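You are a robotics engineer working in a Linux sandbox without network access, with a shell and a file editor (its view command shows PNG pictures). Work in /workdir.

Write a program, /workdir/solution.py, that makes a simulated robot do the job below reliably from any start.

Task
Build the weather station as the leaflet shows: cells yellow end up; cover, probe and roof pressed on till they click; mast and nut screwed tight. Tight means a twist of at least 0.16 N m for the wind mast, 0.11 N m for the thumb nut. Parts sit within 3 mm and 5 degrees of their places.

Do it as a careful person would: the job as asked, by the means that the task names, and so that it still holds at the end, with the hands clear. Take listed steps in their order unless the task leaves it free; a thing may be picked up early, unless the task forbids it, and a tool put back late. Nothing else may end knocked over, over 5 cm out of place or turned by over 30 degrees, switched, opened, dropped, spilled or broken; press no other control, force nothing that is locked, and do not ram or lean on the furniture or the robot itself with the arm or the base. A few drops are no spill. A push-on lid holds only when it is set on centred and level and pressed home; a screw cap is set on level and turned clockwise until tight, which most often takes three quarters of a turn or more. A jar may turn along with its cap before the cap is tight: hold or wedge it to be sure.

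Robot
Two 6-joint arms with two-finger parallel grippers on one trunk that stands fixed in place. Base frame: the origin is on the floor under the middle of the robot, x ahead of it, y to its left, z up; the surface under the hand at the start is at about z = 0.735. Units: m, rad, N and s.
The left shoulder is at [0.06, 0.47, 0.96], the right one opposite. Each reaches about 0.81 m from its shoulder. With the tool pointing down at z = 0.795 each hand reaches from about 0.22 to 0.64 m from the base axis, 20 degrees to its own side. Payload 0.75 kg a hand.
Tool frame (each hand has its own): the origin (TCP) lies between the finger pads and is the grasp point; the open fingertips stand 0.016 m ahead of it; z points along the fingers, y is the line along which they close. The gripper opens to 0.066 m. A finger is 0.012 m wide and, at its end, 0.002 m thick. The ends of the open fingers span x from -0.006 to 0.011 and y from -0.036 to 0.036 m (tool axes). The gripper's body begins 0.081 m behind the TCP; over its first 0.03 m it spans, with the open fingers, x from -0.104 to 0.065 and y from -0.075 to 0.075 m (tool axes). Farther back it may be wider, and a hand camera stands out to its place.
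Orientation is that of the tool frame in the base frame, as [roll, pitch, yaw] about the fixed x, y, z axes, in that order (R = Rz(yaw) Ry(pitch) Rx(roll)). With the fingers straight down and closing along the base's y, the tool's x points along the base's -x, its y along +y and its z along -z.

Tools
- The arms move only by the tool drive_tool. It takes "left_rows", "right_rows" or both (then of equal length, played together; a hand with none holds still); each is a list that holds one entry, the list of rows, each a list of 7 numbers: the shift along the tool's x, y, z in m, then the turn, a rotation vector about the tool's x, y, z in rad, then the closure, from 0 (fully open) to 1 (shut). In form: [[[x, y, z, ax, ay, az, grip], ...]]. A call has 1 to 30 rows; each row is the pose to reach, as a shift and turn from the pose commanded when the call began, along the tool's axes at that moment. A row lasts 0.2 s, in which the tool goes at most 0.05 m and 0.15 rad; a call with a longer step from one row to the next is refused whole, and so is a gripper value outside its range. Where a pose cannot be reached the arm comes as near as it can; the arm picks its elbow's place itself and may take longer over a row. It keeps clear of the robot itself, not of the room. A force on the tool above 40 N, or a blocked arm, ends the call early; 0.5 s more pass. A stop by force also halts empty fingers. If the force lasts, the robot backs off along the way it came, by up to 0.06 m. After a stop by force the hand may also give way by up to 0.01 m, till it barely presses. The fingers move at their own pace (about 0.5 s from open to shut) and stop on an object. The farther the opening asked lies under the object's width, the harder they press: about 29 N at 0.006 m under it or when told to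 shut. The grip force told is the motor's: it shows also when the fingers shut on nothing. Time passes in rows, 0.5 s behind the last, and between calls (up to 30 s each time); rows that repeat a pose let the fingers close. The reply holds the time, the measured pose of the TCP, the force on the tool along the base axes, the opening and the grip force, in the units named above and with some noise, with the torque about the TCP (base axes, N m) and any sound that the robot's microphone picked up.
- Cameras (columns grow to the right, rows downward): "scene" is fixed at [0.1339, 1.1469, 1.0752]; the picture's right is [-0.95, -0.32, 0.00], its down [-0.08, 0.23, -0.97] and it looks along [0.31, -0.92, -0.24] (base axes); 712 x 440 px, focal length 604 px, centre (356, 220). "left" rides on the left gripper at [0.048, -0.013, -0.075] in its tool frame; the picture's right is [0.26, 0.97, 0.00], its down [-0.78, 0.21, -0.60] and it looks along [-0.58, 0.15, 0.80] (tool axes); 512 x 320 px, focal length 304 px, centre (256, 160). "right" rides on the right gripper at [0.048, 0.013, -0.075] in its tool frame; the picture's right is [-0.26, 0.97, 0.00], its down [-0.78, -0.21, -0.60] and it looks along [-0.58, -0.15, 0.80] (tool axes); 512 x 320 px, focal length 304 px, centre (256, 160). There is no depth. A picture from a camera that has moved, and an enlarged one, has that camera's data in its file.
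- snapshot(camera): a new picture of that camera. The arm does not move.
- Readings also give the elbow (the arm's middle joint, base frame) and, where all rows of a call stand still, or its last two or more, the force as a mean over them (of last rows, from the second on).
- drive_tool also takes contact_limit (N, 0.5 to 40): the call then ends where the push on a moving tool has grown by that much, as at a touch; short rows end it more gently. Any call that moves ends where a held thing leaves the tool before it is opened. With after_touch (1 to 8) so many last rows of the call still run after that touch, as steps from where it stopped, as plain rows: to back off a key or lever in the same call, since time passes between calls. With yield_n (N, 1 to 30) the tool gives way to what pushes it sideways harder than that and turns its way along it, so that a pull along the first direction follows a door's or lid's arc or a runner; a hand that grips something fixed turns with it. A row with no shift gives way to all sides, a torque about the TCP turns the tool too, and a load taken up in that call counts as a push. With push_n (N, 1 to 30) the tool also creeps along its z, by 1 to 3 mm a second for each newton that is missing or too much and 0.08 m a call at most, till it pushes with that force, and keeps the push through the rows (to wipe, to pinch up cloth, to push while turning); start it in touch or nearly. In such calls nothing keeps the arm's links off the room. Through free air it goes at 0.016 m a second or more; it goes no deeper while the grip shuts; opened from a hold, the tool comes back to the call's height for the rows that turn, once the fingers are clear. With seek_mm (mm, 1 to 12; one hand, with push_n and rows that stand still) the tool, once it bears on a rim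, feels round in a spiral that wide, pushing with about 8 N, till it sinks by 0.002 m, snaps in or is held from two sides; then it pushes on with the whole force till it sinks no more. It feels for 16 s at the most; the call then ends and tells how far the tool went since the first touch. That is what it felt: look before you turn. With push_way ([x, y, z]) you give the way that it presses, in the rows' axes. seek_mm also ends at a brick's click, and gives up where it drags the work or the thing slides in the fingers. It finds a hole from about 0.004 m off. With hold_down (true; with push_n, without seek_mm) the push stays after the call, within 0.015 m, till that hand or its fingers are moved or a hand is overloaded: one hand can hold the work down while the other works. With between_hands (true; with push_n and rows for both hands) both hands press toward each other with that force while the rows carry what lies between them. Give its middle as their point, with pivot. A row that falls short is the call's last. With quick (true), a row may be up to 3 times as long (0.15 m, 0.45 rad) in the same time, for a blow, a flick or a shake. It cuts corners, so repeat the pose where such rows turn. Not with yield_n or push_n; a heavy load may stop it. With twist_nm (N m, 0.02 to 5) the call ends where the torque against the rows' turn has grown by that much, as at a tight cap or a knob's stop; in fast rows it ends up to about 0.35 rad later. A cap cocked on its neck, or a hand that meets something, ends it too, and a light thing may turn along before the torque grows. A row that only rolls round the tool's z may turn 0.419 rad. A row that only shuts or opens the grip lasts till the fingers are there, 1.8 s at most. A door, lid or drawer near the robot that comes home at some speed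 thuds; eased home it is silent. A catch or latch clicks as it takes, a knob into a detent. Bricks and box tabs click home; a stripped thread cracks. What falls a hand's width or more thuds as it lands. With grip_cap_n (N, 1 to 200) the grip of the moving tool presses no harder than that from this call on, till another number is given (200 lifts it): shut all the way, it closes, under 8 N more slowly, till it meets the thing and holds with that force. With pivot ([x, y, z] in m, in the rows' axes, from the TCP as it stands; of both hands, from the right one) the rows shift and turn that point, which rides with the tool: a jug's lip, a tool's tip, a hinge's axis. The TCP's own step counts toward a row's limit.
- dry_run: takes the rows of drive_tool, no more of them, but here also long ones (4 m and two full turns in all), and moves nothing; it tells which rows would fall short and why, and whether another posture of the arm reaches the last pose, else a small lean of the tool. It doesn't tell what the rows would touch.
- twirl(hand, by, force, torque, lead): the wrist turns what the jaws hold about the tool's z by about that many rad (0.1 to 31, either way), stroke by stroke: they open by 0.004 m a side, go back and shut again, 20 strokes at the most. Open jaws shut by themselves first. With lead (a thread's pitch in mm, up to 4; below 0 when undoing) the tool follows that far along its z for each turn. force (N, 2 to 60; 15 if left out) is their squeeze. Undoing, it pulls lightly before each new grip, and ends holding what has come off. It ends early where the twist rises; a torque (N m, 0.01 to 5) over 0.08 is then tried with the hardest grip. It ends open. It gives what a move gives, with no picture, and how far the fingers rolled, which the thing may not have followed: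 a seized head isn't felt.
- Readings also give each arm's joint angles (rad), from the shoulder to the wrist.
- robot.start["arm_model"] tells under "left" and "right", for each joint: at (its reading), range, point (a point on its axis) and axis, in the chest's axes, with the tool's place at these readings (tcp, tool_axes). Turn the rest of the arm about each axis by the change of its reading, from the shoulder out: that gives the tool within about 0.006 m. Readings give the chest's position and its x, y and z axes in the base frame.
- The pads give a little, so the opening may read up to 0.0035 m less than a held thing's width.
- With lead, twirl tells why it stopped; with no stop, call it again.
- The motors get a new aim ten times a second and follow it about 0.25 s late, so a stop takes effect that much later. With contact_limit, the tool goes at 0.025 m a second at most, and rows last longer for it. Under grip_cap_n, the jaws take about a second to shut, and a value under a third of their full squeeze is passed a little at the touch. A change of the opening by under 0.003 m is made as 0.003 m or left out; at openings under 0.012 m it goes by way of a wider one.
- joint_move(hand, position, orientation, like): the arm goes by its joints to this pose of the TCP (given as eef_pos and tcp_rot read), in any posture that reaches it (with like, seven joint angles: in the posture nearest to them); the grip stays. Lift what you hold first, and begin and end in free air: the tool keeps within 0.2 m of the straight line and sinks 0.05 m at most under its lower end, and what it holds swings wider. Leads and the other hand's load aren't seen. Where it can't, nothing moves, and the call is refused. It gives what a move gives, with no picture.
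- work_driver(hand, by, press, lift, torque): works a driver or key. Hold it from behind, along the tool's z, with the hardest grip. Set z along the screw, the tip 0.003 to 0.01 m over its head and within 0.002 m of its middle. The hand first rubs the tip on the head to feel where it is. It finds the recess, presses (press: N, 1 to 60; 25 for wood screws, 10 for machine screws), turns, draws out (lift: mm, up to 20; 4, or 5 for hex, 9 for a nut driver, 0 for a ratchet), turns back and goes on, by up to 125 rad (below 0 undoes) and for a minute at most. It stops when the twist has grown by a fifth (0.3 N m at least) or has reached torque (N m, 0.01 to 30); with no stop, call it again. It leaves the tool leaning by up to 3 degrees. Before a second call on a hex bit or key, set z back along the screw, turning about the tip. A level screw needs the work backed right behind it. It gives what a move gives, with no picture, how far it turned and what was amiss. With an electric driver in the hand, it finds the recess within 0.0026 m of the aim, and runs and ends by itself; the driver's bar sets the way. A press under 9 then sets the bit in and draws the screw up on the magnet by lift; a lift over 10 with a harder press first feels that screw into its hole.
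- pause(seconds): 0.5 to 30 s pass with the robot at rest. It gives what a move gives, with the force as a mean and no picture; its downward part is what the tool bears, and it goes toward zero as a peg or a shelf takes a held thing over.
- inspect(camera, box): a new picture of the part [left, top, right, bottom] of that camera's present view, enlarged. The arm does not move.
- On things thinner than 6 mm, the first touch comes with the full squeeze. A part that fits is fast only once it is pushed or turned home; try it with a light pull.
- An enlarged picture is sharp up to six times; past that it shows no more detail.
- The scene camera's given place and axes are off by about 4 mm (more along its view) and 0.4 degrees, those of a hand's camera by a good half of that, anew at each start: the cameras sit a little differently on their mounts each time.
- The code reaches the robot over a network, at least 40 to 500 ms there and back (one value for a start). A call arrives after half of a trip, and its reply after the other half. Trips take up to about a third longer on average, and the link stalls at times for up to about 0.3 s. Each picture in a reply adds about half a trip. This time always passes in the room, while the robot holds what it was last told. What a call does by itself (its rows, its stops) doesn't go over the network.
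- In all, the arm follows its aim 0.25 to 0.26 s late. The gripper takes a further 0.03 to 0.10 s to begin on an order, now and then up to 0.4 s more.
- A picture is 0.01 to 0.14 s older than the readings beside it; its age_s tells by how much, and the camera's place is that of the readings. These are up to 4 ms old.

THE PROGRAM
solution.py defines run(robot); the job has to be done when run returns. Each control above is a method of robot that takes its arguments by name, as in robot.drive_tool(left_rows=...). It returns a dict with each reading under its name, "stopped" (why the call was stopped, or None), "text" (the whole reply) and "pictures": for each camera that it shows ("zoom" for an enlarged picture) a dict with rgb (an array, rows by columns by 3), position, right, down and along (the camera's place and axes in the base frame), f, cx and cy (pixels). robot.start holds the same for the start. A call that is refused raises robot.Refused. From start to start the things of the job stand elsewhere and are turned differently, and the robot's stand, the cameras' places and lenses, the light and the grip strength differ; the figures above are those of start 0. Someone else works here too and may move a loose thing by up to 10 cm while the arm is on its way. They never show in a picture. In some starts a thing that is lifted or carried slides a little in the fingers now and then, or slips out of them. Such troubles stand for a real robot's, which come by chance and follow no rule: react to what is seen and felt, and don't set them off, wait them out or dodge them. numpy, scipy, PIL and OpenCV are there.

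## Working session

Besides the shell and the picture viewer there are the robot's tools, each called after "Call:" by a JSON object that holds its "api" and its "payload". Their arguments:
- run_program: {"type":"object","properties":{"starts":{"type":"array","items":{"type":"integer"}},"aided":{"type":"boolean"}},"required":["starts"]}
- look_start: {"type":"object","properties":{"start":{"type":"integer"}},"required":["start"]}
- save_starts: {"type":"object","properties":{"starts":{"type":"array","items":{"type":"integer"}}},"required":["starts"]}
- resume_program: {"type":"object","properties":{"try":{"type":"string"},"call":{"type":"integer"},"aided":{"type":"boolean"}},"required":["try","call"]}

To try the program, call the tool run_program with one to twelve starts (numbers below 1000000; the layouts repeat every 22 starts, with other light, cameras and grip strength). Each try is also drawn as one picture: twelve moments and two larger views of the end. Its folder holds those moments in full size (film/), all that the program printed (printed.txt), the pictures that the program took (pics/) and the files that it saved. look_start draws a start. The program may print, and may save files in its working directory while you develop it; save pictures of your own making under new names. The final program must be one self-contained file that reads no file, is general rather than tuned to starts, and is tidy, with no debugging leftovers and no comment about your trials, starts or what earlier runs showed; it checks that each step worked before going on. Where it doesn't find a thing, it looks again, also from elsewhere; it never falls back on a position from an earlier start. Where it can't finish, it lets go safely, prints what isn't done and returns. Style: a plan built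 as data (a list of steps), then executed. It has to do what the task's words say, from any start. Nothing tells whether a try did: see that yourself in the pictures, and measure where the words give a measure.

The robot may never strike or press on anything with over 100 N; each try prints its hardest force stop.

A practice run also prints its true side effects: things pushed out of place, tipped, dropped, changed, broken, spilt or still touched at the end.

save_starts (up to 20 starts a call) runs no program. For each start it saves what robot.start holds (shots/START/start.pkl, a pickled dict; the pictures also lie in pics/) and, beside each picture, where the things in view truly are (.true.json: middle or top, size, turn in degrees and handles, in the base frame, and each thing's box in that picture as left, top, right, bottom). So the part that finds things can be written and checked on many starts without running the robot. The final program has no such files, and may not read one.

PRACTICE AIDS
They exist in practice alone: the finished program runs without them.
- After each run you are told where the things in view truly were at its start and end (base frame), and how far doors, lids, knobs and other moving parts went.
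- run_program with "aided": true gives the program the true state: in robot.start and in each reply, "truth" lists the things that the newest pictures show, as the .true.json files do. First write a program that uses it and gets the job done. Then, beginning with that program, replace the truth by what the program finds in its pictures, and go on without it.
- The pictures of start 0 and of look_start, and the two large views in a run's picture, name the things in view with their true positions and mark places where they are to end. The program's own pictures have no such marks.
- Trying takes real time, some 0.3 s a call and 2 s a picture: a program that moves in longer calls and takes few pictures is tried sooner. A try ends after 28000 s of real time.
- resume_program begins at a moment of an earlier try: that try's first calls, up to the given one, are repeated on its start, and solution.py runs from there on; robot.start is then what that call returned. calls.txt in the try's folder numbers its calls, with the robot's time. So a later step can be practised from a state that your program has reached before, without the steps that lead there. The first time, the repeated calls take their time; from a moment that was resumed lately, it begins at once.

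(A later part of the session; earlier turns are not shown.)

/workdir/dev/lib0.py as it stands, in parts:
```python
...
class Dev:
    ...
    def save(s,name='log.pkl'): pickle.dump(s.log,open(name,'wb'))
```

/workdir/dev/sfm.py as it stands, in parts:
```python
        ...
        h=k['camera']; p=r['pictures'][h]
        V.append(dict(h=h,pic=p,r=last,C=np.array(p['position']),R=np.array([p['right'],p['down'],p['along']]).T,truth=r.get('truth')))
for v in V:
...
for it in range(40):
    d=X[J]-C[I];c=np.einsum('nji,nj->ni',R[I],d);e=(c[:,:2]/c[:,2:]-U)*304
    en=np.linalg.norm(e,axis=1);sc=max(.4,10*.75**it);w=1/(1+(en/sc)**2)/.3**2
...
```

View /workdir/pics/a.png

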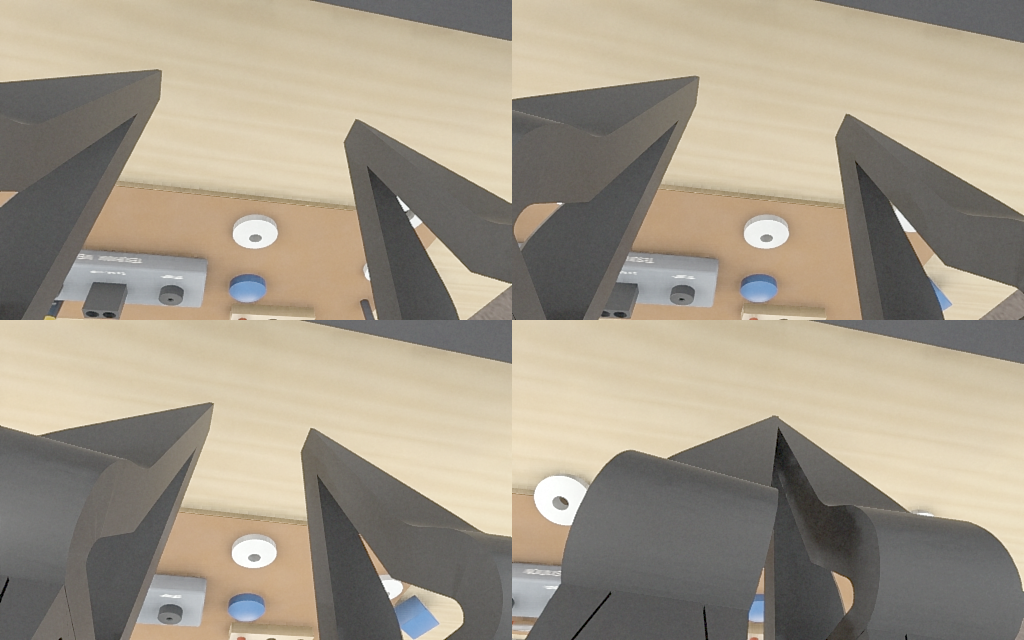

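```bash
mkdir -p /workdir/src; cd /workdir; cat > src/a_base.py <<'E'
"""Builds the weather station of the leaflet with two arms.

The hands first survey the table; the same pictures calibrate both arms.  Every
part is a small solid model that is fitted to the pictures, whether it lies on
the table, sits in a hand or is already in place.  PLAN lists the steps.

Poses are 4x4 matrices in the calibrated base frame; units are m, rad, N and s.
"""
import itertools
import math
from dataclasses import dataclass, field

import cv2
import numpy as np
from scipy import ndimage
from scipy.spatial import ConvexHull, cKDTree
from scipy.spatial.transform import Rotation

MM = 0.001
DEG = math.pi / 180
UP = np.array([0.0, 0.0, 1.0])
HANDS = ("left", "right")


class Trouble(Exception):
    """A step did not work out; the message says why."""


# ------------------------------------------------------------------ geometry

def rot_x(a):
    c, s = math.cos(a), math.sin(a)
    return np.array([[1, 0, 0], [0, c, -s], [0, s, c]])


def rot_y(a):
    c, s = math.cos(a), math.sin(a)
    return np.array([[c, 0, s], [0, 1, 0], [-s, 0, c]])


def rot_z(a):
    c, s = math.cos(a), math.sin(a)
    return np.array([[c, -s, 0], [s, c, 0], [0, 0, 1]])


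def rot(vector):
    return cv2.Rodrigues(np.asarray(vector, float))[0]


def rotvec(matrix):
    return Rotation.from_matrix(matrix).as_rotvec()


def pose(position=(0, 0, 0), rotation=None):
    T = np.eye(4)
    T[:3, 3] = position
    if rotation is not None:
        T[:3, :3] = rotation
    return T


def inv(T):
    return pose(-T[:3, :3].T @ T[:3, 3], T[:3, :3].T)


def apply(T, points):
    return np.asarray(points) @ T[:3, :3].T + T[:3, 3]


def shifted(T, shift):
    return pose(T[:3, 3] + shift, T[:3, :3])


def turned(T, vector, about):
    """T turned by a rotation vector about a point."""
    R = rot(vector)
    return pose(about + R @ (T[:3, 3] - about), R @ T[:3, :3])


def between(A, B, share):
    turn = rotvec(B[:3, :3] @ A[:3, :3].T)
    return pose(A[:3, 3] + share * (B[:3, 3] - A[:3, 3]), rot(share * turn) @ A[:3, :3])


def difference(A, B):
    """The shift and the turn that lead from pose A to pose B."""
    return np.r_[B[:3, 3] - A[:3, 3], rotvec(B[:3, :3] @ A[:3, :3].T)]


def norm(v):
    return float(np.linalg.norm(v))


def unit(v):
    return np.asarray(v, float) / max(norm(v), 1e-12)


def swing(a, b):
    """The shortest rotation vector that takes direction a to direction b."""
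    axis = np.cross(a, b)
    if norm(axis) < 1e-9:
        axis = np.cross(a, [0.6, 0.8, 0.0]) if np.dot(a, b) < 0 else axis
    return unit(axis) * math.atan2(norm(np.cross(a, b)), np.dot(a, b))


def wrap(angle):
    return (angle + math.pi) % (2 * math.pi) - math.pi


def heading(v):
    return math.atan2(v[1], v[0])


def lean(T):
    """The angle between a pose's z axis and the vertical."""
    return math.acos(np.clip(T[2, 2], -1, 1))


def pointing(azimuth, tilt=0.0, roll=0.0):
    """Tool axes: fingers down, then tipped by `tilt` toward `azimuth`."""
    return rot_z(azimuth) @ rot_y(math.pi - tilt) @ rot_z(roll)


def skew(v):
    S = np.zeros(v.shape[:-1] + (3, 3))
    S[..., 0, 1], S[..., 0, 2], S[..., 1, 2] = -v[..., 2], v[..., 1], -v[..., 0]
    return S - np.swapaxes(S, -1, -2)


# ---------------------------------------------------------------- kinematics

UPPER_ARM, FOREARM, WRIST, ELBOW_OFFSET = 0.30594, 0.3, 0.1997, 0.1974
# The part of each joint's range that is used; it keeps off the singular postures.
JOINT_LOW = np.array([-2.4, -1.2, 0.30, -2.3, 0.20, -2.95])
JOINT_HIGH = np.array([2.4, 1.19, 2.7, 2.3, 2.12, 2.95])
FULL_OPENING = 0.066


def arm_points(shoulder, q):
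    """Elbow, wrist centre and forearm axes at joint angles q."""
    A, upper, fore = rot_z(q[0]), q[1] + ELBOW_OFFSET, q[1] + q[2]
    elbow = shoulder + UPPER_ARM * A @ [math.sin(upper), 0, math.cos(upper)]
    wrist = elbow + FOREARM * A @ [math.sin(fore), 0, math.cos(fore)]
    return elbow, wrist, A @ rot_y(fore)


def forward(shoulder, q):
    _, wrist, R = arm_points(shoulder, q)
    R = R @ rot_z(q[3]) @ rot_y(q[4]) @ rot_z(q[5])
    return pose(wrist + WRIST * R[:, 2], R)


def inverse(shoulder, T):
    """Elbow-up joint angles; beyond its reach the arm comes out straight."""
    x, y, z = T[:3, 3] - WRIST * T[:3, 2] - shoulder
    out, span = math.hypot(x, y), math.sqrt(x * x + y * y + z * z)
    cosine = (UPPER_ARM ** 2 + span ** 2 - FOREARM ** 2) / (2 * UPPER_ARM * span)
    upper = math.atan2(out, z) - math.acos(max(-1.0, min(1.0, cosine)))
    fore = math.atan2(out - UPPER_ARM * math.sin(upper), z - UPPER_ARM * math.cos(upper))
    base = math.atan2(y, x)
    M = (rot_z(base) @ rot_y(fore)).T @ T[:3, :3]
    return np.array([base, upper - ELBOW_OFFSET, fore - upper + ELBOW_OFFSET,
                     math.atan2(M[1, 2], M[0, 2]), math.acos(max(-1.0, min(1.0, M[2, 2]))),
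                     math.atan2(M[2, 1], -M[2, 0])])


def joint_margin(q):
    return float(min((q - JOINT_LOW).min(), (JOINT_HIGH - q).min()))


def camera_pose(picture):
    axes = np.array([picture["right"], picture["down"], picture["along"]], float).T
    u, _, vt = np.linalg.svd(axes)
    return pose(picture["position"], u @ vt)
E
cat > src/c_calib.py <<'E'


# --------------------------------------------------------------- calibration

def find_tracks(views):
    """Features that several views share, as lists of (view index, ray)."""
    sift, found = cv2.SIFT_create(nfeatures=700, contrastThreshold=0.025), []
    for view in views:
        grey = cv2.cvtColor(view.rgb, cv2.COLOR_RGB2GRAY)
        grey = cv2.resize(grey, None, fx=2, fy=2, interpolation=cv2.INTER_CUBIC)
        free = cv2.resize(view.free.astype(np.uint8), grey.shape[::-1])
        keys, traits = sift.detectAndCompute(grey, cv2.erode(free, np.ones((13, 13))))
        pixels = (np.array([k.pt for k in keys]).reshape(-1, 2) + 0.25) / 2
        found.append(((pixels - view.centre) / view.f, traits))
    parent, matcher = {}, cv2.BFMatcher()

    def root(node):
        while parent.setdefault(node, node) != node:
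            parent[node] = node = parent[parent[node]]
        return node

    for i, j in itertools.combinations(range(len(views)), 2):
        (rays_i, traits_i), (rays_j, traits_j) = found[i], found[j]
        if min(len(rays_i), len(rays_j)) < 15 or views[i].T[:3, 2] @ views[j].T[:3, 2] < 0.7:
            continue
        pairs = np.array([(a.queryIdx, a.trainIdx) for a, b in matcher.knnMatch(traits_i, traits_j, k=2)
                          if a.distance < 0.65 * b.distance])
        if len(pairs) < 12:
            continue
        _, good = cv2.findEssentialMat(rays_i[pairs[:, 0]], rays_j[pairs[:, 1]], np.eye(3),
                                       cv2.RANSAC, 0.995, 0.7 / views[i].f)
        if good is not None and good.sum() >= 10:
            for a, b in pairs[good.ravel() > 0]:
                parent[root((i, a))] = root((j, b))
    groups = {}
    for node in list(parent):
        groups.setdefault(root(node), []).append(node)
    return [[(i, found[i][0][k]) for i, k in group] for group in groups.values()
            if 3 <= len(group) == len({i for i, _ in group})]


def triangulate(rays):
    """The point nearest to (origin, direction) rays."""
    A, b = np.eye(3) * 1e-9, np.zeros(3)
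    for origin, direction in rays:
        M = np.eye(3) - np.outer(unit(direction), unit(direction))
        A, b = A + M, b + M @ origin
    return np.linalg.solve(A, b)


def calibrate(arms, views):
    """Bundle adjustment: finds each arm's joint offsets and its camera's seat."""
    tracks = find_tracks(views)
    points = np.array([triangulate([(views[i].T[:3, 3], views[i].T[:3, :3] @ np.r_[ray, 1]) for i, ray in t])
                       for t in tracks]).reshape(-1, 3)
    keep = (points[:, 2] > 0.6) & (points[:, 2] < 1.1) & (np.abs(points[:, :2]).max(1) < 1.2)
    tracks, points = [t for t, k in zip(tracks, keep) if k], points[keep]
    if len(tracks) < 100:
        raise Trouble("the survey pictures share too few features to calibrate the arms")
    of_view = np.array([i for t in tracks for i, _ in t])
    of_point = np.array([j for j, t in enumerate(tracks) for _ in t])
    seen = np.array([ray for t in tracks for _, ray in t])
    n, m, f = len(views), len(tracks), views[0].f
    cameras = np.array([view.T for view in views])
    spread = np.r_[0.02, 0.02, 0.02, 0.06, 0.06, [0.005] * 3, 0.006, 0.006, 0.1]
    errors = np.zeros((len(arms), len(spread)))
    stiffness = np.r_[[0.3 * MM] * 3, [0.05 * DEG] * 3] ** -2.0
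    size = 6 * n + errors.size

    for turn in range(30):
        R, offset = cameras[of_view, :3, :3], points[of_point] - cameras[of_view, :3, 3]
        local = np.einsum("nji,nj->ni", R, offset)
        miss = (local[:, :2] / local[:, 2:] - seen) * f
        weight = 1 / (1 + (miss ** 2).sum(1) / max(0.4, 12 * 0.78 ** turn) ** 2) / 0.5 ** 2
        lens = np.zeros((len(seen), 2, 3))
        lens[:, 0, 0] = lens[:, 1, 1] = f / local[:, 2]
        lens[:, :, 2] = -f * local[:, :2] / local[:, 2:] ** 2
        by_point = lens @ R.transpose(0, 2, 1)
        by_camera = np.concatenate([-by_point, by_point @ skew(offset)], 2)
        wp = by_point.transpose(0, 2, 1) * weight[:, None, None]
        wc = by_camera.transpose(0, 2, 1) * weight[:, None, None]
        Hp, gp, mixed = np.tile(100 * np.eye(3), (m, 1, 1)), np.zeros((m, 3)), np.zeros((n, m, 6, 3))
        np.add.at(Hp, of_point, wp @ by_point)
        np.add.at(gp, of_point, (wp @ miss[..., None])[..., 0])
        mixed[of_view, of_point] = wc @ by_point
        Hp = np.linalg.inv(Hp)
        reduced = (mixed @ Hp).transpose(0, 2, 1, 3).reshape(6 * n, -1)
        mixed = mixed.transpose(0, 2, 1, 3).reshape(6 * n, -1)
        H, g = np.zeros((size, size)), np.zeros(size)
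        H[:6 * n, :6 * n], g[:6 * n] = -reduced @ mixed.T, -reduced @ gp.ravel()
        H[6 * n:, 6 * n:] = np.diag(np.tile(spread ** -2.0, len(arms)))
        g[6 * n:] = (errors / spread ** 2).ravel()
        for i, view in enumerate(views):
            own, mine, a = np.arange(6 * i, 6 * i + 6), of_view == i, arms.index(view.arm)
            H[np.ix_(own, own)] += (wc[mine] @ by_camera[mine]).sum(0)
            g[own] += (wc[mine] @ miss[mine][..., None]).sum(0).ravel()
            model = view.arm.camera_at(view.q, errors[a])
            slopes = [difference(model, view.arm.camera_at(view.q, errors[a] + d)) / 1e-4
                      for d in 1e-4 * np.eye(len(spread))]
            J = np.c_[np.eye(6), -np.array(slopes).T]
            both = np.r_[own, 6 * n + a * len(spread) + np.arange(len(spread))]
            H[np.ix_(both, both)] += J.T * stiffness @ J
            g[both] += J.T * stiffness @ difference(model, cameras[i])
        step = -np.linalg.solve(H, g)
        points -= (Hp @ (gp + (mixed.T @ step[:6 * n]).reshape(m, 3))[..., None])[..., 0]
        errors += step[6 * n:].reshape(errors.shape)
        for T, d in zip(cameras, step[:6 * n].reshape(n, 6)):
            T[:] = pose(T[:3, 3] + d[:3], rot(d[3:]) @ T[:3, :3])
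    if np.median(np.linalg.norm(miss, axis=1)) > 0.8:
        raise Trouble("the arms' calibration did not settle")
    for arm, error in zip(arms, errors):
        arm.errors = error
    for view, T in zip(views, cameras):
        view.T = T
    return points
E
cat > dev/found.py <<'E'
import pickle
class View:
    def __init__(s,pic,arm=None,q=None,T=None):
        s.rgb=np.asarray(pic['rgb']);s.f=pic['f'];s.centre=np.array([pic['cx'],pic['cy']]);s.arm=arm;s.q=q
        s.T=T if T is not None else arm.camera_at(q,arm.errors); s.free=None
    def project(s,P):
        c=apply(inv(s.T),P);return c[...,:2]/c[...,2:]*s.f+s.centre
class Arm:
    def __init__(s,robot,name):
        s.robot=robot;s.name=name;st=robot.start
        s.shoulder=np.array(st['arm_model'][name]['point'][1])+st['chest position']
        s.take(st);s.aim=s.read.copy();s.errors=np.zeros(11);s.closure=0
        s.mount=inv(s.read)@camera_pose(st['pictures'][name])
    def take(s,r):
        s.r=r;s.read=pose(r[s.name+'_eef_pos'],Rotation.from_euler('xyz',r[s.name+'_tcp_rot']).as_matrix());s.q=inverse(s.shoulder,s.read);s.width=r[s.name+'_width']
    def hand_at(s,q,e): return forward(s.shoulder,q+np.r_[e[:5],0])@pose(e[5:8],rot(e[8:]))
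    def camera_at(s,q,e): return s.hand_at(q,e)@s.mount
    def joints(s,T): e=s.errors;return inverse(s.shoulder,T@inv(pose(e[5:8],rot(e[8:]))))-np.r_[e[:5],0]
    def play(s,ps,**k):
        for i in range(0,len(ps),30):
            rows=[[*(inv(s.aim)@P)[:3,3],*rotvec((inv(s.aim)@P)[:3,:3]),s.closure] for P in ps[i:i+30]]
            r=s.robot.drive_tool(**{s.name+'_rows':[rows]},**k);s.take(r);s.aim=ps[i:i+30][-1]
            if r['stopped']: print('stopped',r['stopped']);s.aim=s.read.copy();break
        return r
    def go(s,T,hold=1):
        q0=inverse(s.shoulder,s.aim);q=s.joints(T)
        if joint_margin(q)<0: print('limit',s.name,np.round(q,2))
        n=1
        while True:
            ps=[forward(s.shoulder,q0+(q-q0)*i/n) for i in range(n+1)]
            d=np.array([difference(a,b) for a,b in zip(ps,ps[1:])])
            if np.linalg.norm(d[:,:3],axis=1).max()<.045 and np.linalg.norm(d[:,3:],axis=1).max()<.14:break
            n+=1
        return s.play(ps[1:]+[ps[-1]]*hold)
    def look(s,box=None):
        pic=s.robot.snapshot(camera=s.name)['pictures'][s.name] if box is None else s.robot.inspect(camera=s.name,box=[int(b) for b in box])['pictures']['zoom']
        v=View(pic,s,inverse(s.shoulder,camera_pose(pic)@inv(s.mount)));v.width=s.width;return v
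    def zoom(s,p,r):
        c=apply(inv(s.camera_at(s.q,s.errors)),p);uv=c[:2]/c[2]*303.8+[256,160];h=max(27,r/c[2]*304);w=h*1.6
        uv=np.clip(uv,[w,h],[512-w,320-h]);return s.look([uv[0]-w,uv[1]-h,uv[0]+w,uv[1]+h])
    def __getstate__(s): return {k:v for k,v in s.__dict__.items() if k!='robot'}
# x, y (to the hand's own side), z, azimuth, tilt, twist about the vertical
SURVEY=[(.26,.45,1.05,0,-10,0),(.36,.48,1.07,0,0,-35),(.48,.50,1.05,0,5,0),(.55,.42,1.03,0,15,-45),(.44,.36,1.07,-30,15,0),
 (.30,.30,1.05,40,-12,-60),(.24,.18,1.05,0,-10,0),(.36,.20,1.08,0,0,35),(.48,.22,1.05,-25,10,0),(.54,.24,1.01,-60,25,30),
 (.50,.12,1.03,-10,28,0),(.44,.10,1.08,20,20,-30),(.36,.06,1.05,0,0,0),(.26,.02,1.05,-70,15,70),(.42,.0,1.02,-45,25,45),(.40,.22,1.0,-80,20,50),(.50,.34,1.0,0,0,-100)]
def survey(arms):
    views=[]
    for a,b in ((arms[0],arms[1]),(arms[1],arms[0])):
        sg=1 if a.name=='left' else -1
        b.go(pose([.25,-sg*.45,1.08],pointing(0)))
        vs=[]
        for x,y,z,az,t,tw in SURVEY:
            a.go(pose([x,sg*y,z],pointing(sg*az*DEG,t*DEG,-sg*tw*DEG)),hold=2);vs.append(a.look())
        m=np.percentile([v.rgb.max(2) for v in vs],80,axis=0)<95
        for v in vs:v.free=~m
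        views+=vs
    arms[1].go(pose([.25,-.45,1.08],pointing(0)))
    return views
def dump(name,views): pickle.dump([dict(rgb=v.rgb,f=v.f,centre=v.centre,T=v.T,q=v.q,hand=v.arm.name,width=v.width,tag=getattr(v,'tag',None),other=getattr(v,'other',None)) for v in views],open(name,'wb'))
E
cat > dev/e3.py <<'E'
def run(robot):
    import time
    np.set_printoptions(suppress=True,precision=2,linewidth=150)
    arms=[Arm(robot,h) for h in HANDS];views=survey(arms)
    dump('raw.pkl',views)
    t=time.time();X=calibrate(arms,views);print(len(X),time.time()-t)
    for a in arms:print(np.degrees(a.errors[:5]),a.errors[5:8]*1e3,np.degrees(a.errors[8:]))
    dump('survey.pkl',views);pickle.dump(dict(X=X,truth=robot.start.get('truth'),errors=[a.errors for a in arms],mount=[a.mount for a in arms],sh=[a.shoulder for a in arms]),open('cal.pkl','wb'))
    out=[]
    things=[(t['name'],np.array(t['centre']),max(t['size'])) for t in robot.start['truth']]
    mast=[c for n,c,s in things if n=='wind mast'][0];b=mast*[1,1,0]+[0,.225,.78]
    things+=[('temp',b+[0,.11,0],.04),('holder',b+[0,.035,.01],.05),('wind',b+[0,-.035,0],.04),('rain',b+[0,-.11,0],.05),('foot',mast-[0,0,.075],.05),('tip',mast+[0,0,.07],.04),('rack',b+[.09,.26,-.03],.1),('peg',b+[.105,-.176,-.03],.04)]
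    for a in arms:
        for n,c,sz in sorted(things,key=lambda t:t[1][1]):
            if (c[1]>b[1]-.05)!=(a.name=='left'):continue
            a0=heading(c-a.shoulder)
            for az,tl in ((-.7,.35),(.7,.35),(0,-.15)):
                R=pointing(a0+az,tl);ray=R@a.mount[:3,:3]@unit([0,-.25,1])
                for d in np.arange(.15,.5,.01):
                    T=pose(c-d*ray-R@a.mount[:3,3],R)
                    if T[2,3]>.965 and joint_margin(a.joints(T))>0:
                        a.go(T,2);v=a.zoom(c,max(sz*.6,.022));v.tag=n;out.append(v);break
        a.go(pose([.25,a.shoulder[1],1.08],pointing(0)))
    L,R=arms
    for a,o,sg in ((L,R,1),(R,L,-1)):
        o.go(pose([.33,-sg*.15,1.1],pointing(sg*90*DEG,45*DEG)))
        for g in (0,.75):
          a.closure=g
          for az in (0,-45,-90):
            a.go(pose([.33,sg*.14,1.0],pointing(sg*az*DEG)),3)
            for v in (o.look(),o.zoom(a.read[:3,3],.03)):
                v.tag='grip';v.other=(a.hand_at(a.q,a.errors),a.width);out.append(v)
        for g in (0,.2,.4,.6,.8,.95):
            a.closure=g;a.play([a.aim]*4);v=a.look();v.tag='own';out.append(v)
        a.closure=0
        a.go(pose([.25,a.shoulder[1],1.08],pointing(0)));o.go(pose([.25,o.shoulder[1],1.08],pointing(0)))
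    dump('close.pkl',out)
E
cat src/a_base.py src/c_calib.py dev/found.py dev/e3.py > solution.py; python3 - <<'E'
exec(open('/workdir/solution.py').read())
for x,y,z,az,t,tw in SURVEY:
    q=inverse(np.array([.06,.47,.96]),pose([x,y,z],pointing(az*DEG,t*DEG,-tw*DEG)));print(np.round(q,2),round(joint_margin(q),2))
E
```

```text
[-0.09 -0.41  2.02 -0.01  1.7  -0.09] 0.42
[ 0.03 -0.2   1.76 -0.    1.58  0.64] 0.54
[ 0.07  0.15  1.42 -0.01  1.49  0.07] 0.63
[-0.11  0.28  1.32  0.03  1.28  0.67] 0.84
[-0.25 -0.05  1.62 -0.07  1.32  0.29] 0.8
[-0.49 -0.17  1.81 -0.19  1.58 -0.13] 0.54
[-0.93  0.    1.61 -0.14  1.63 -0.93] 0.49
[-0.73  0.15  1.31  0.    1.68 -1.34] 0.44
[-0.54  0.33  1.16  0.02  1.47 -0.11] 0.65
[-0.34  0.38  1.28 -0.3   1.16  0.26] 0.81
[-0.76  0.44  1.13  0.29  1.17 -0.65] 0.75
[-0.89  0.6   0.64  0.34  1.76 -0.63] 0.34
[-0.94  0.59  0.73  0.    1.82 -0.94] 0.3
[-1.14  0.28  1.25 -0.02  1.35 -1.14] 0.77
[-0.94  0.55  0.96  0.07  1.2  -0.95] 0.64
[-0.51  0.08  1.72 -0.3   1.14  0.11] 0.94
[-0.29  0.35  1.29  0.    1.5   1.46] 0.62
```

Call:
{"api": "run_program", "payload": {"starts": [1], "aided": true}}

```text
start 1: the program ran to its end; ended at 372 s after 253 calls; force stops 0; side effects: none; picture: runs/007_start1/film.png
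truly, at the start (base frame, m): penlight cell middle [0.395, 0.259, 0.769], turned 74.0 degrees; penlight cell middle [0.569, 0.558, 0.76], turned 159.0 degrees; shield louvre middle [0.416, 0.045, 0.75], turned 174.0 degrees; shield louvre middle [0.345, 0.44, 0.741], turned -166.0 degrees; shield louvre middle [0.645, 0.201, 0.75], turned -153.0 degrees; shield louvre middle [0.521, 0.35, 0.75], turned 7.0 degrees; rain tube middle [0.412, 0.208, 0.779], turned -162.0 degrees; rain funnel middle [0.404, -0.12, 0.76], turned -62.0 degrees; cup rotor middle [0.62, -0.267, 0.759], turned 93.0 degrees; spacer ring middle [0.571, -0.082, 0.748], turned 6.0 degrees; wind vane middle [0.567, -0.175, 0.764], turned -178.0 degrees; cell cover middle [0.65, 0.488, 0.758], turned 38.0 degrees; temperature probe middle [0.63, 0.315, 0.786], turned -90.0 degrees; shield roof middle [0.509, 0.484, 0.753], turned 59.0 degrees; wind mast middle [0.54, -0.125, 0.834], turned -90.0 degrees; thumb nut middle [0.404, -0.361, 0.743], turned -176.0 degrees
truly, at the end (base frame, m): penlight cell middle [0.395, 0.259, 0.769], turned 74.0 degrees; penlight cell middle [0.569, 0.558, 0.76], turned 159.0 degrees; shield louvre middle [0.416, 0.045, 0.75], turned 174.0 degrees; shield louvre middle [0.345, 0.44, 0.741], turned -166.0 degrees; shield louvre middle [0.645, 0.201, 0.75], turned -153.0 degrees; shield louvre middle [0.521, 0.35, 0.75], turned 7.0 degrees; rain tube middle [0.412, 0.208, 0.779], turned -162.0 degrees; rain funnel middle [0.404, -0.12, 0.76], turned -62.0 degrees; cup rotor middle [0.62, -0.267, 0.759], turned 93.0 degrees; wind vane middle [0.567, -0.175, 0.764], turned -178.0 degrees; cell cover middle [0.65, 0.488, 0.758], turned 38.0 degrees; temperature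 probe middle [0.63, 0.315, 0.786], turned -90.0 degrees; shield roof middle [0.509, 0.484, 0.753], turned 59.0 degrees; wind mast middle [0.54, -0.125, 0.834], turned -90.0 degrees; thumb nut middle [0.404, -0.361, 0.743], turned -176.0 degrees
727 7.2673726081848145
[ 0.62 -0.56 -0.12 -1.51  1.01] [ 2.36  1.26 -2.61] [ 0.03 -0.05 -5.39]
[ 0.16 -0.44 -0.2  -0.33  0.79] [-1.84  1.2   2.1 ] [ 0.07 -0.24  3.34]
```

```bash
cd /workdir; cat > dev/sheet.py <<'E'
import numpy as np,cv2
from PIL import Image
def sheet(ims,name,cols=4,size=(384,240),labels=None,gamma=1):
    a=[]
    for i,x in enumerate(ims):
        x=cv2.resize((255*(x/255.)**gamma).astype(np.uint8),size,interpolation=cv2.INTER_AREA if size[0]<x.shape[1] else cv2.INTER_CUBIC)
        if labels: cv2.putText(x,str(labels[i]),(2,12),0,.45,(255,0,255),1)
        a.append(x)
    while len(a)%cols:a.append(a[0]*0)
    Image.fromarray(np.vstack([np.hstack(a[i:i+cols]) for i in range(0,len(a),cols)])).save(name)
E
python3 - <<'E'
import sys;sys.path.insert(0,'dev')
from sheet import *
import pickle
V=pickle.load(open('runs/007_start1/close.pkl','rb'))
print([(i,v['tag'][-5:]) for i,v in enumerate(V) if i==0 or V[i-1]['tag']!=v['tag']])
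seen={};sel=[]
for i,v in enumerate(V):
    if v['tag'] in('grip','own'):continue
    seen[v['tag']]=seen.get(v['tag'],0)+1
    if seen[v['tag']]==1: sel.append(i)
sheet([V[i]['rgb'][::-1,::-1] for i in sel],'pics/a.png',labels=[f"{i} {V[i]['tag']}" for i in sel],gamma=.6)
E
```

```text
[(0, 'wind'), (2, 'older'), (4, 'ouvre'), (6, ' tube'), (9, 'temp'), (12, ' cell'), (15, 'probe'), (17, 'ouvre'), (20, 'rack'), (22, 'ouvre'), (25, ' roof'), (28, 'cover'), (30, ' cell'), (33, 'b nut'), (36, 'rotor'), (38, ' vane'), (40, ' mast'), (42, 'foot'), (44, 'tip'), (46, 'unnel'), (49, ' ring'), (51, 'peg'), (53, 'rain'), (55, 'ouvre'), (57, 'grip'), (69, 'own'), (75, 'grip'), (87, 'own')]
```

View /workdir/pics/a.png

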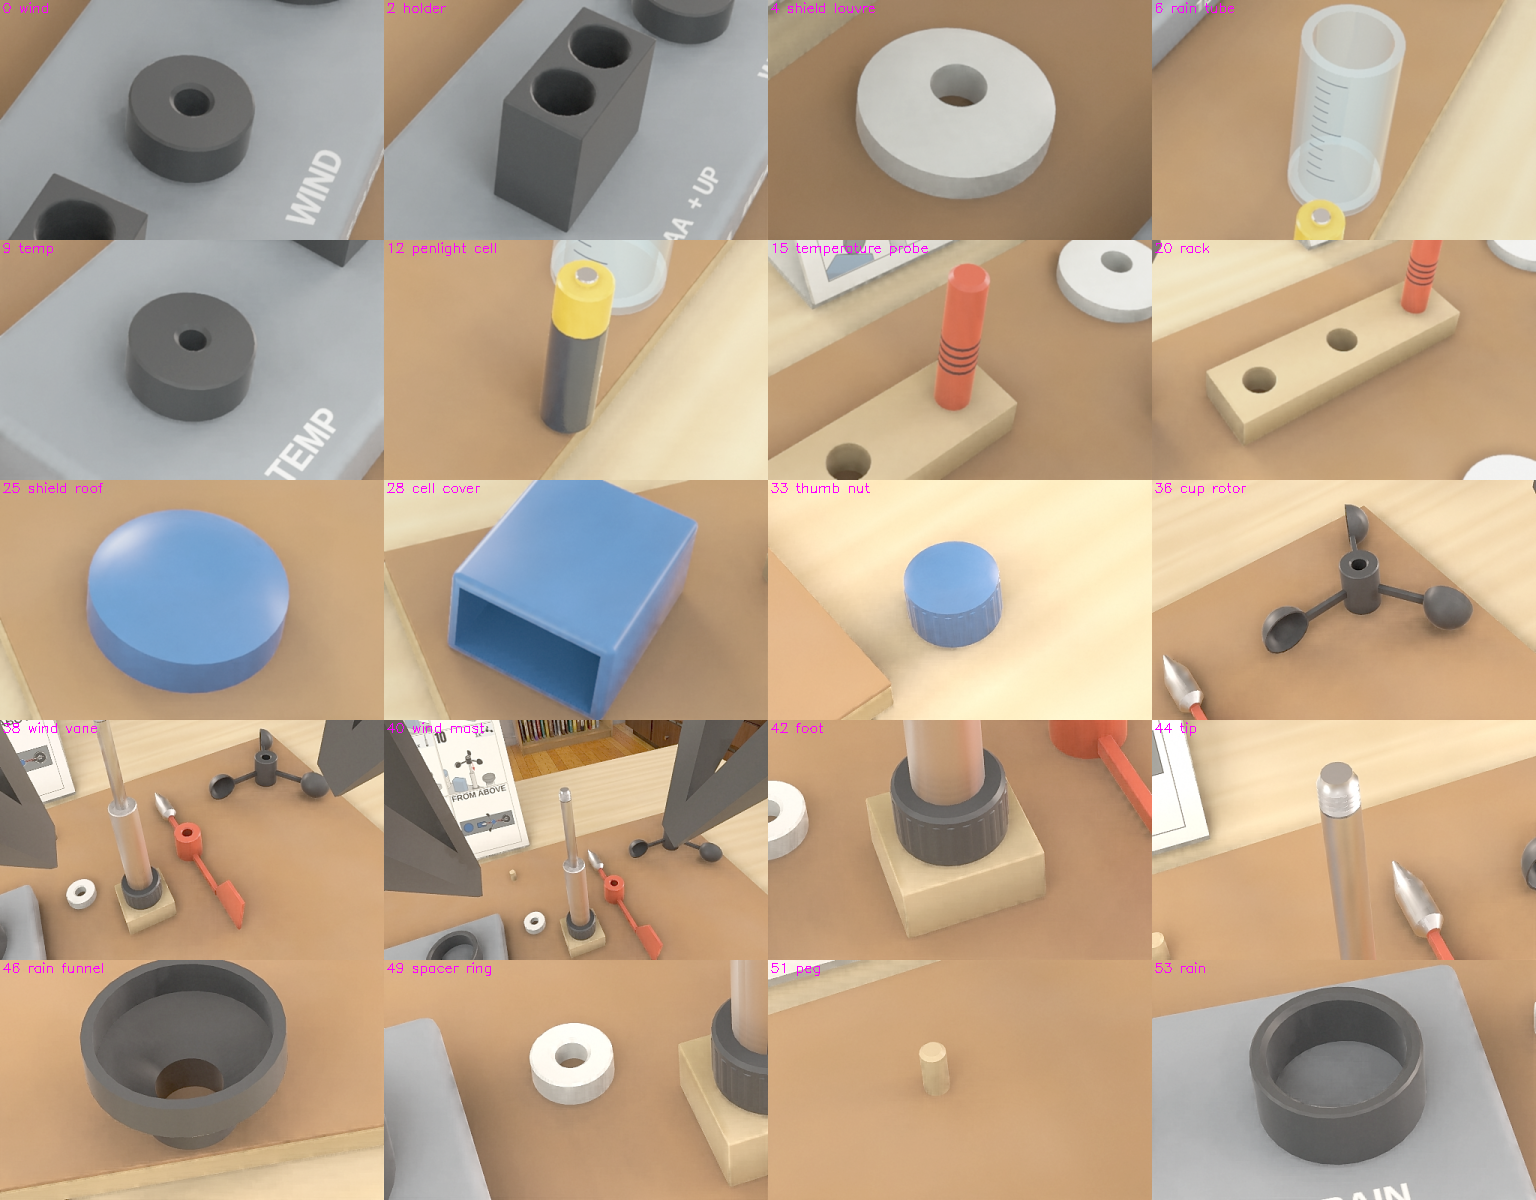

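```bash
cd /workdir; cat > dev/grip.py <<'E'
import sys;sys.path.insert(0,'dev')
from sheet import *
import pickle
exec(open('src/a_base.py').read())
V=pickle.load(open('runs/007_start1/close.pkl','rb'))
ims=[]
for i in (57,58,61,62,63,68):
    v=V[i];H,w=v['other'];im=cv2.resize((255*(v['rgb']/255.)**.5).astype(np.uint8),None,fx=1.5,fy=1.5,interpolation=cv2.INTER_CUBIC)
    def pr(P):
        c=apply(inv(v['T'])@H,P);return ((c[...,:2]/c[...,2:]*v['f']+v['centre'])*1.5-.5)
    st=.01 if i%2==0 else .02
    side=i in(57,58,63)
    for a in np.arange(-.12,.1201,st):
      for z in np.arange(-.2,.0201,st):
        P=np.array([a,-w/2*(i==58),z]) if side else np.array([0,a,z]);u=pr(P)
        if 0<u[0]<768 and 0<u[1]<480: cv2.circle(im,tuple(np.round(u).astype(int).tolist()),2 if abs(a)<1e-6 or abs(z)<1e-6 else 1,(255,0,0) if abs(a)<1e-6 or abs(z)<1e-6 else (0,255,0),-1)
    ims.append(im[::-1,::-1])
sheet(ims,'pics/a.png',2,(768,480))
E
python3 dev/grip.py
```

```text
(no output)
```

View /workdir/pics/a.png

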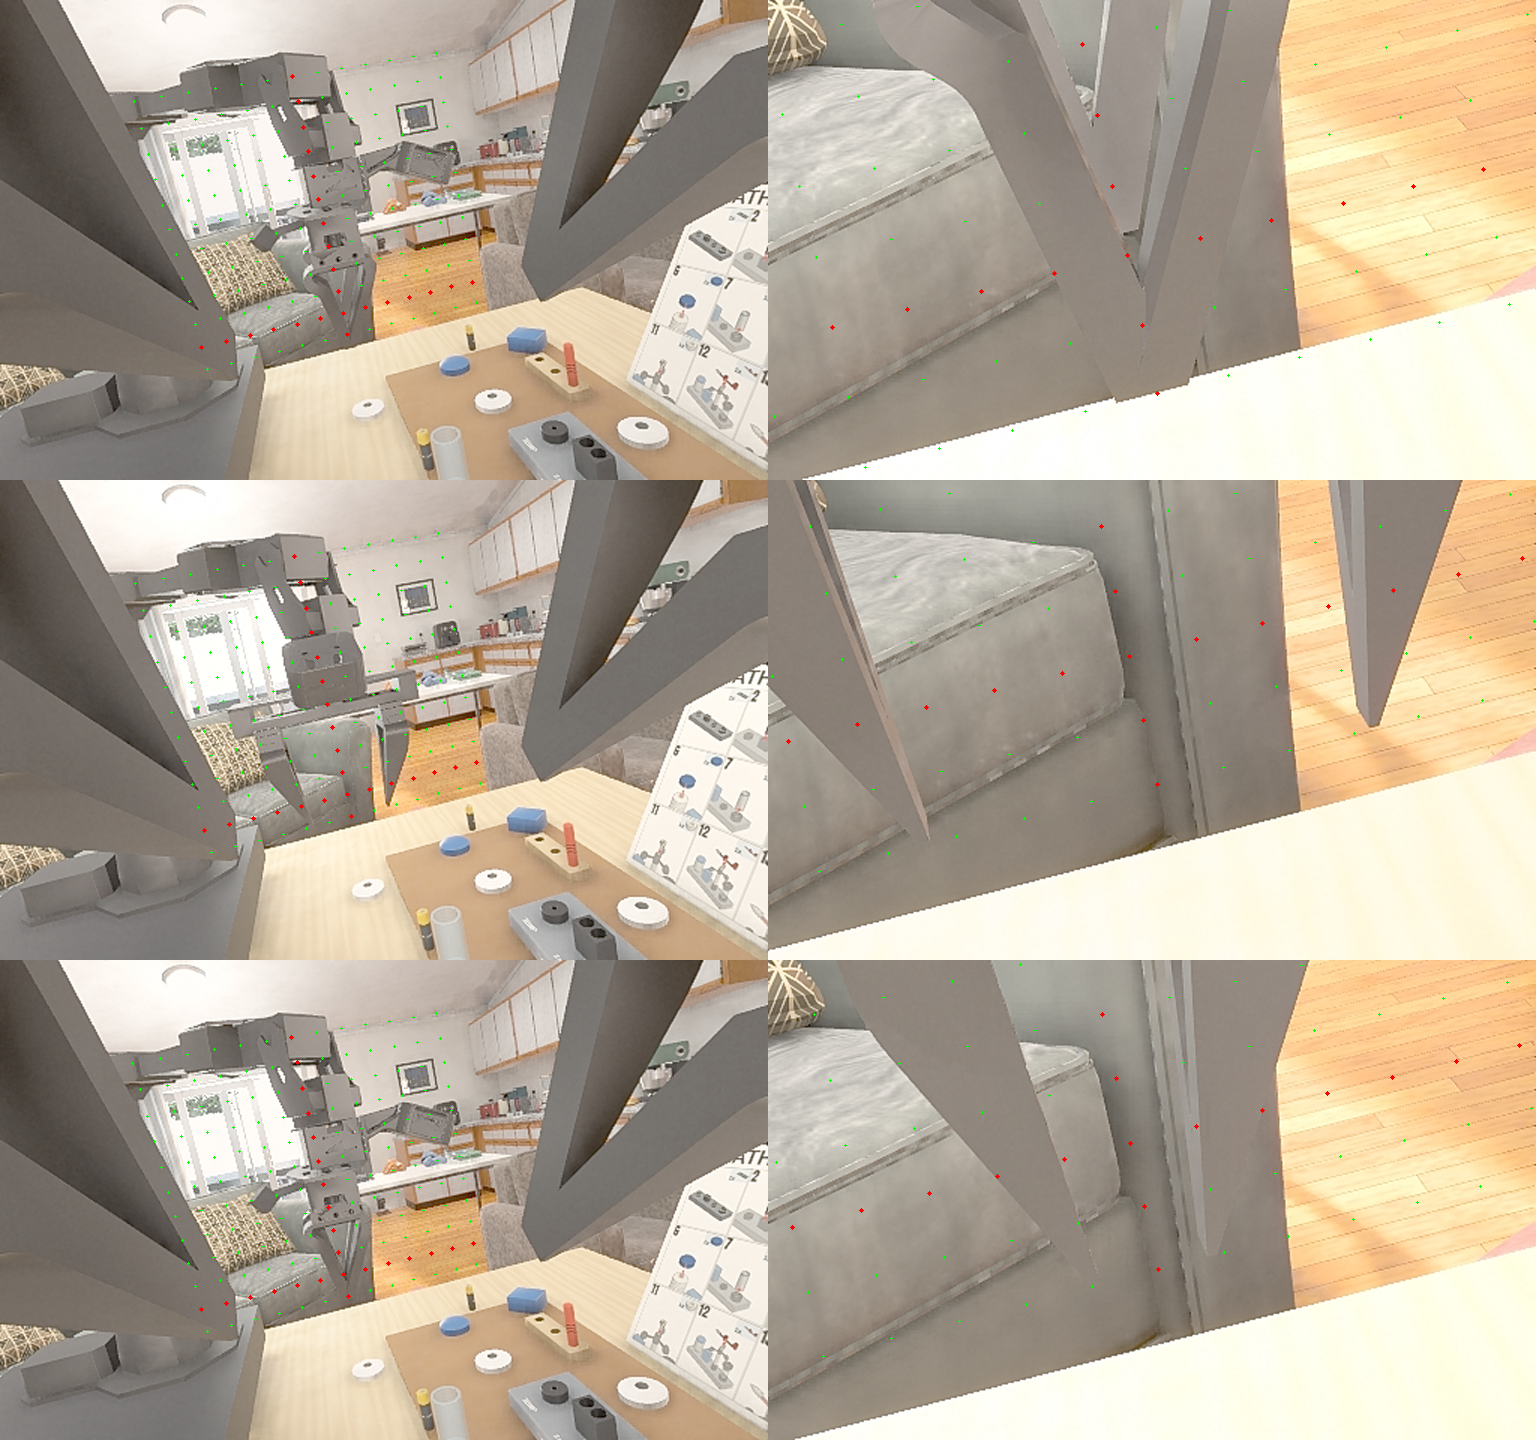

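```bash
cd /workdir
cat > dev/ortho.py <<'E'
import sys;sys.path.insert(0,'dev')
from sheet import *
import pickle
exec(open('src/a_base.py').read())
V=pickle.load(open(sys.argv[1]+'/survey.pkl','rb'))
for h in HANDS:
    m=np.percentile([v['rgb'].max(2) for v in V if v['hand']==h],80,axis=0)<95
    for v in V:
        if v['hand']==h: v['free']=~m
s=.001;W,Hh=1300,600;st=[]
for v in V:
    K=np.array([[v['f'],0,v['centre'][0]-.5],[0,v['f'],v['centre'][1]-.5],[0,0,1]]);P=K@inv(v['T'])[:3]
    M=P@np.array([[0,-s,.82],[-s,0,.70],[0,0,.746],[0,0,1]])
    a=cv2.warpPerspective(np.dstack([v['rgb'],v['free']*255]).astype(np.uint8),M,(W,Hh),flags=cv2.INTER_LINEAR|cv2.WARP_INVERSE_MAP)
    st.append(a)
st=np.array(st);ok=st[...,3]>250;cnt=ok.sum(0)
im=np.zeros((Hh,W,3),np.uint8)
for c in range(3):
    x=np.where(ok,st[...,c],255);x.sort(0);im[...,c]=np.take_along_axis(x,(cnt//2)[None].clip(0,len(x)-1),0)[0]
cv=np.dstack([np.clip(cnt*20,0,255)]*3).astype(np.uint8);cv[cnt<4]=(255,0,0);cv[cnt<2]=(0,0,255)
for x in np.arange(.3,.81,.1): cv2.putText(im,'%.1f'%x,(0,int((.82-x)/s)),0,.4,(0,0,255))
for y in np.arange(-.5,.7,.1): cv2.putText(im,'|%.1f'%y,(int((.7-y)/s),590),0,.4,(0,0,255))
Image.fromarray(np.vstack([im,cv2.resize(cv,(W,Hh//2))])).save('pics/a.png')
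E
python3 dev/ortho.py runs/007_start1
```

```text
(no output)
```

View /workdir/pics/a.png

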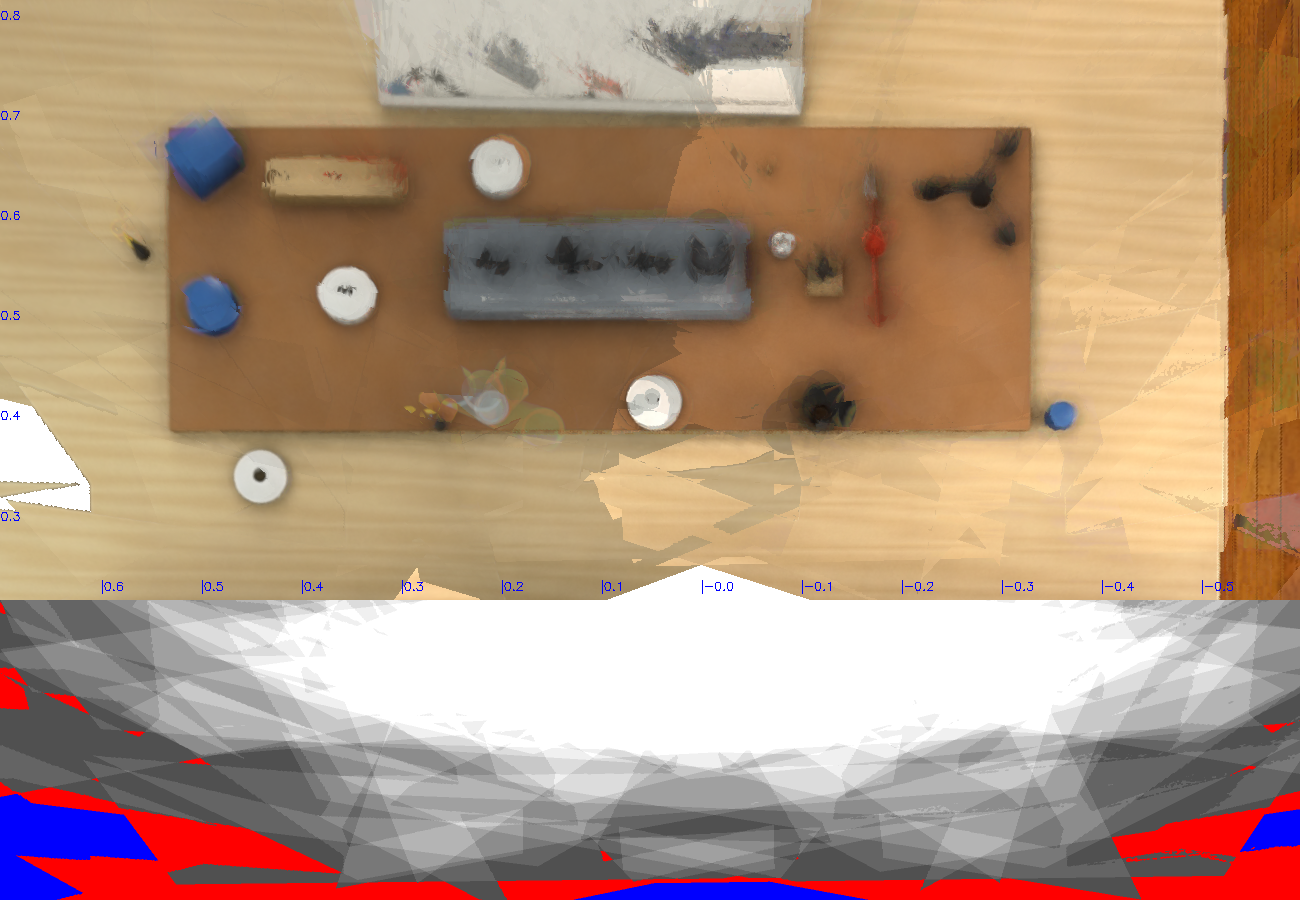

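```bash
cd /workdir; python3 - <<'E'
s=open('dev/found.py').read()
a=s.index('SURVEY=');b=s.index('def survey')
s=s[:a]+'''SURVEY=[(.25,.48,1.05,15,-18,0),(.34,.42,1.07,60,-8,0),(.37,.52,1.07,0,0,0),(.50,.44,1.05,65,0,0),(.50,.52,1.05,0,5,0),
 (.55,.58,1.02,0,0,-85),(.55,.42,1.03,0,15,-45),(.44,.36,1.07,-30,15,0),(.38,.46,1.03,-90,0,0),(.25,.30,1.05,10,-20,0),(.25,.06,1.04,0,-16,0),(.36,.20,1.08,0,0,45),
 (.48,.22,1.05,-25,10,0),(.54,.24,1.01,-60,25,30),(.50,.12,1.03,-10,28,0),(.44,.10,1.08,20,20,-30),(.36,.06,1.05,0,0,0),(.42,.0,1.02,-45,25,45),(.40,.22,1.0,-80,20,50),(.50,.34,1.0,0,0,-100)]
'''+s[b:]
open('dev/found.py','w').write(s)
open('dev/e4.py','w').write('''
def run(robot):
    np.set_printoptions(suppress=True,precision=2,linewidth=150)
    arms=[Arm(robot,h) for h in HANDS];views=survey(arms)
    dump('raw.pkl',views)
    X=calibrate(arms,views);print(len(X))
    dump('survey.pkl',views);pickle.dump(dict(X=X,truth=robot.start.get('truth'),errors=[a.errors for a in arms],mount=[a.mount for a in arms],sh=[a.shoulder for a in arms]),open('cal.pkl','wb'))
''')
E
cat src/a_base.py src/c_calib.py dev/found.py dev/e4.py > solution.py; python3 - <<'E'
exec(open('/workdir/solution.py').read())
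print([round(joint_margin(inverse(np.array([.06,.47,.96]),pose([x,y,z],pointing(az*DEG,t*DEG,-tw*DEG)))),2) for x,y,z,az,t,tw in SURVEY])
E
```

```text
[0.31, 0.48, 0.54, 0.49, 0.6, 0.44, 0.84, 0.8, 0.67, 0.38, 0.33, 0.44, 0.65, 0.81, 0.75, 0.34, 0.3, 0.64, 0.94, 0.62]
```

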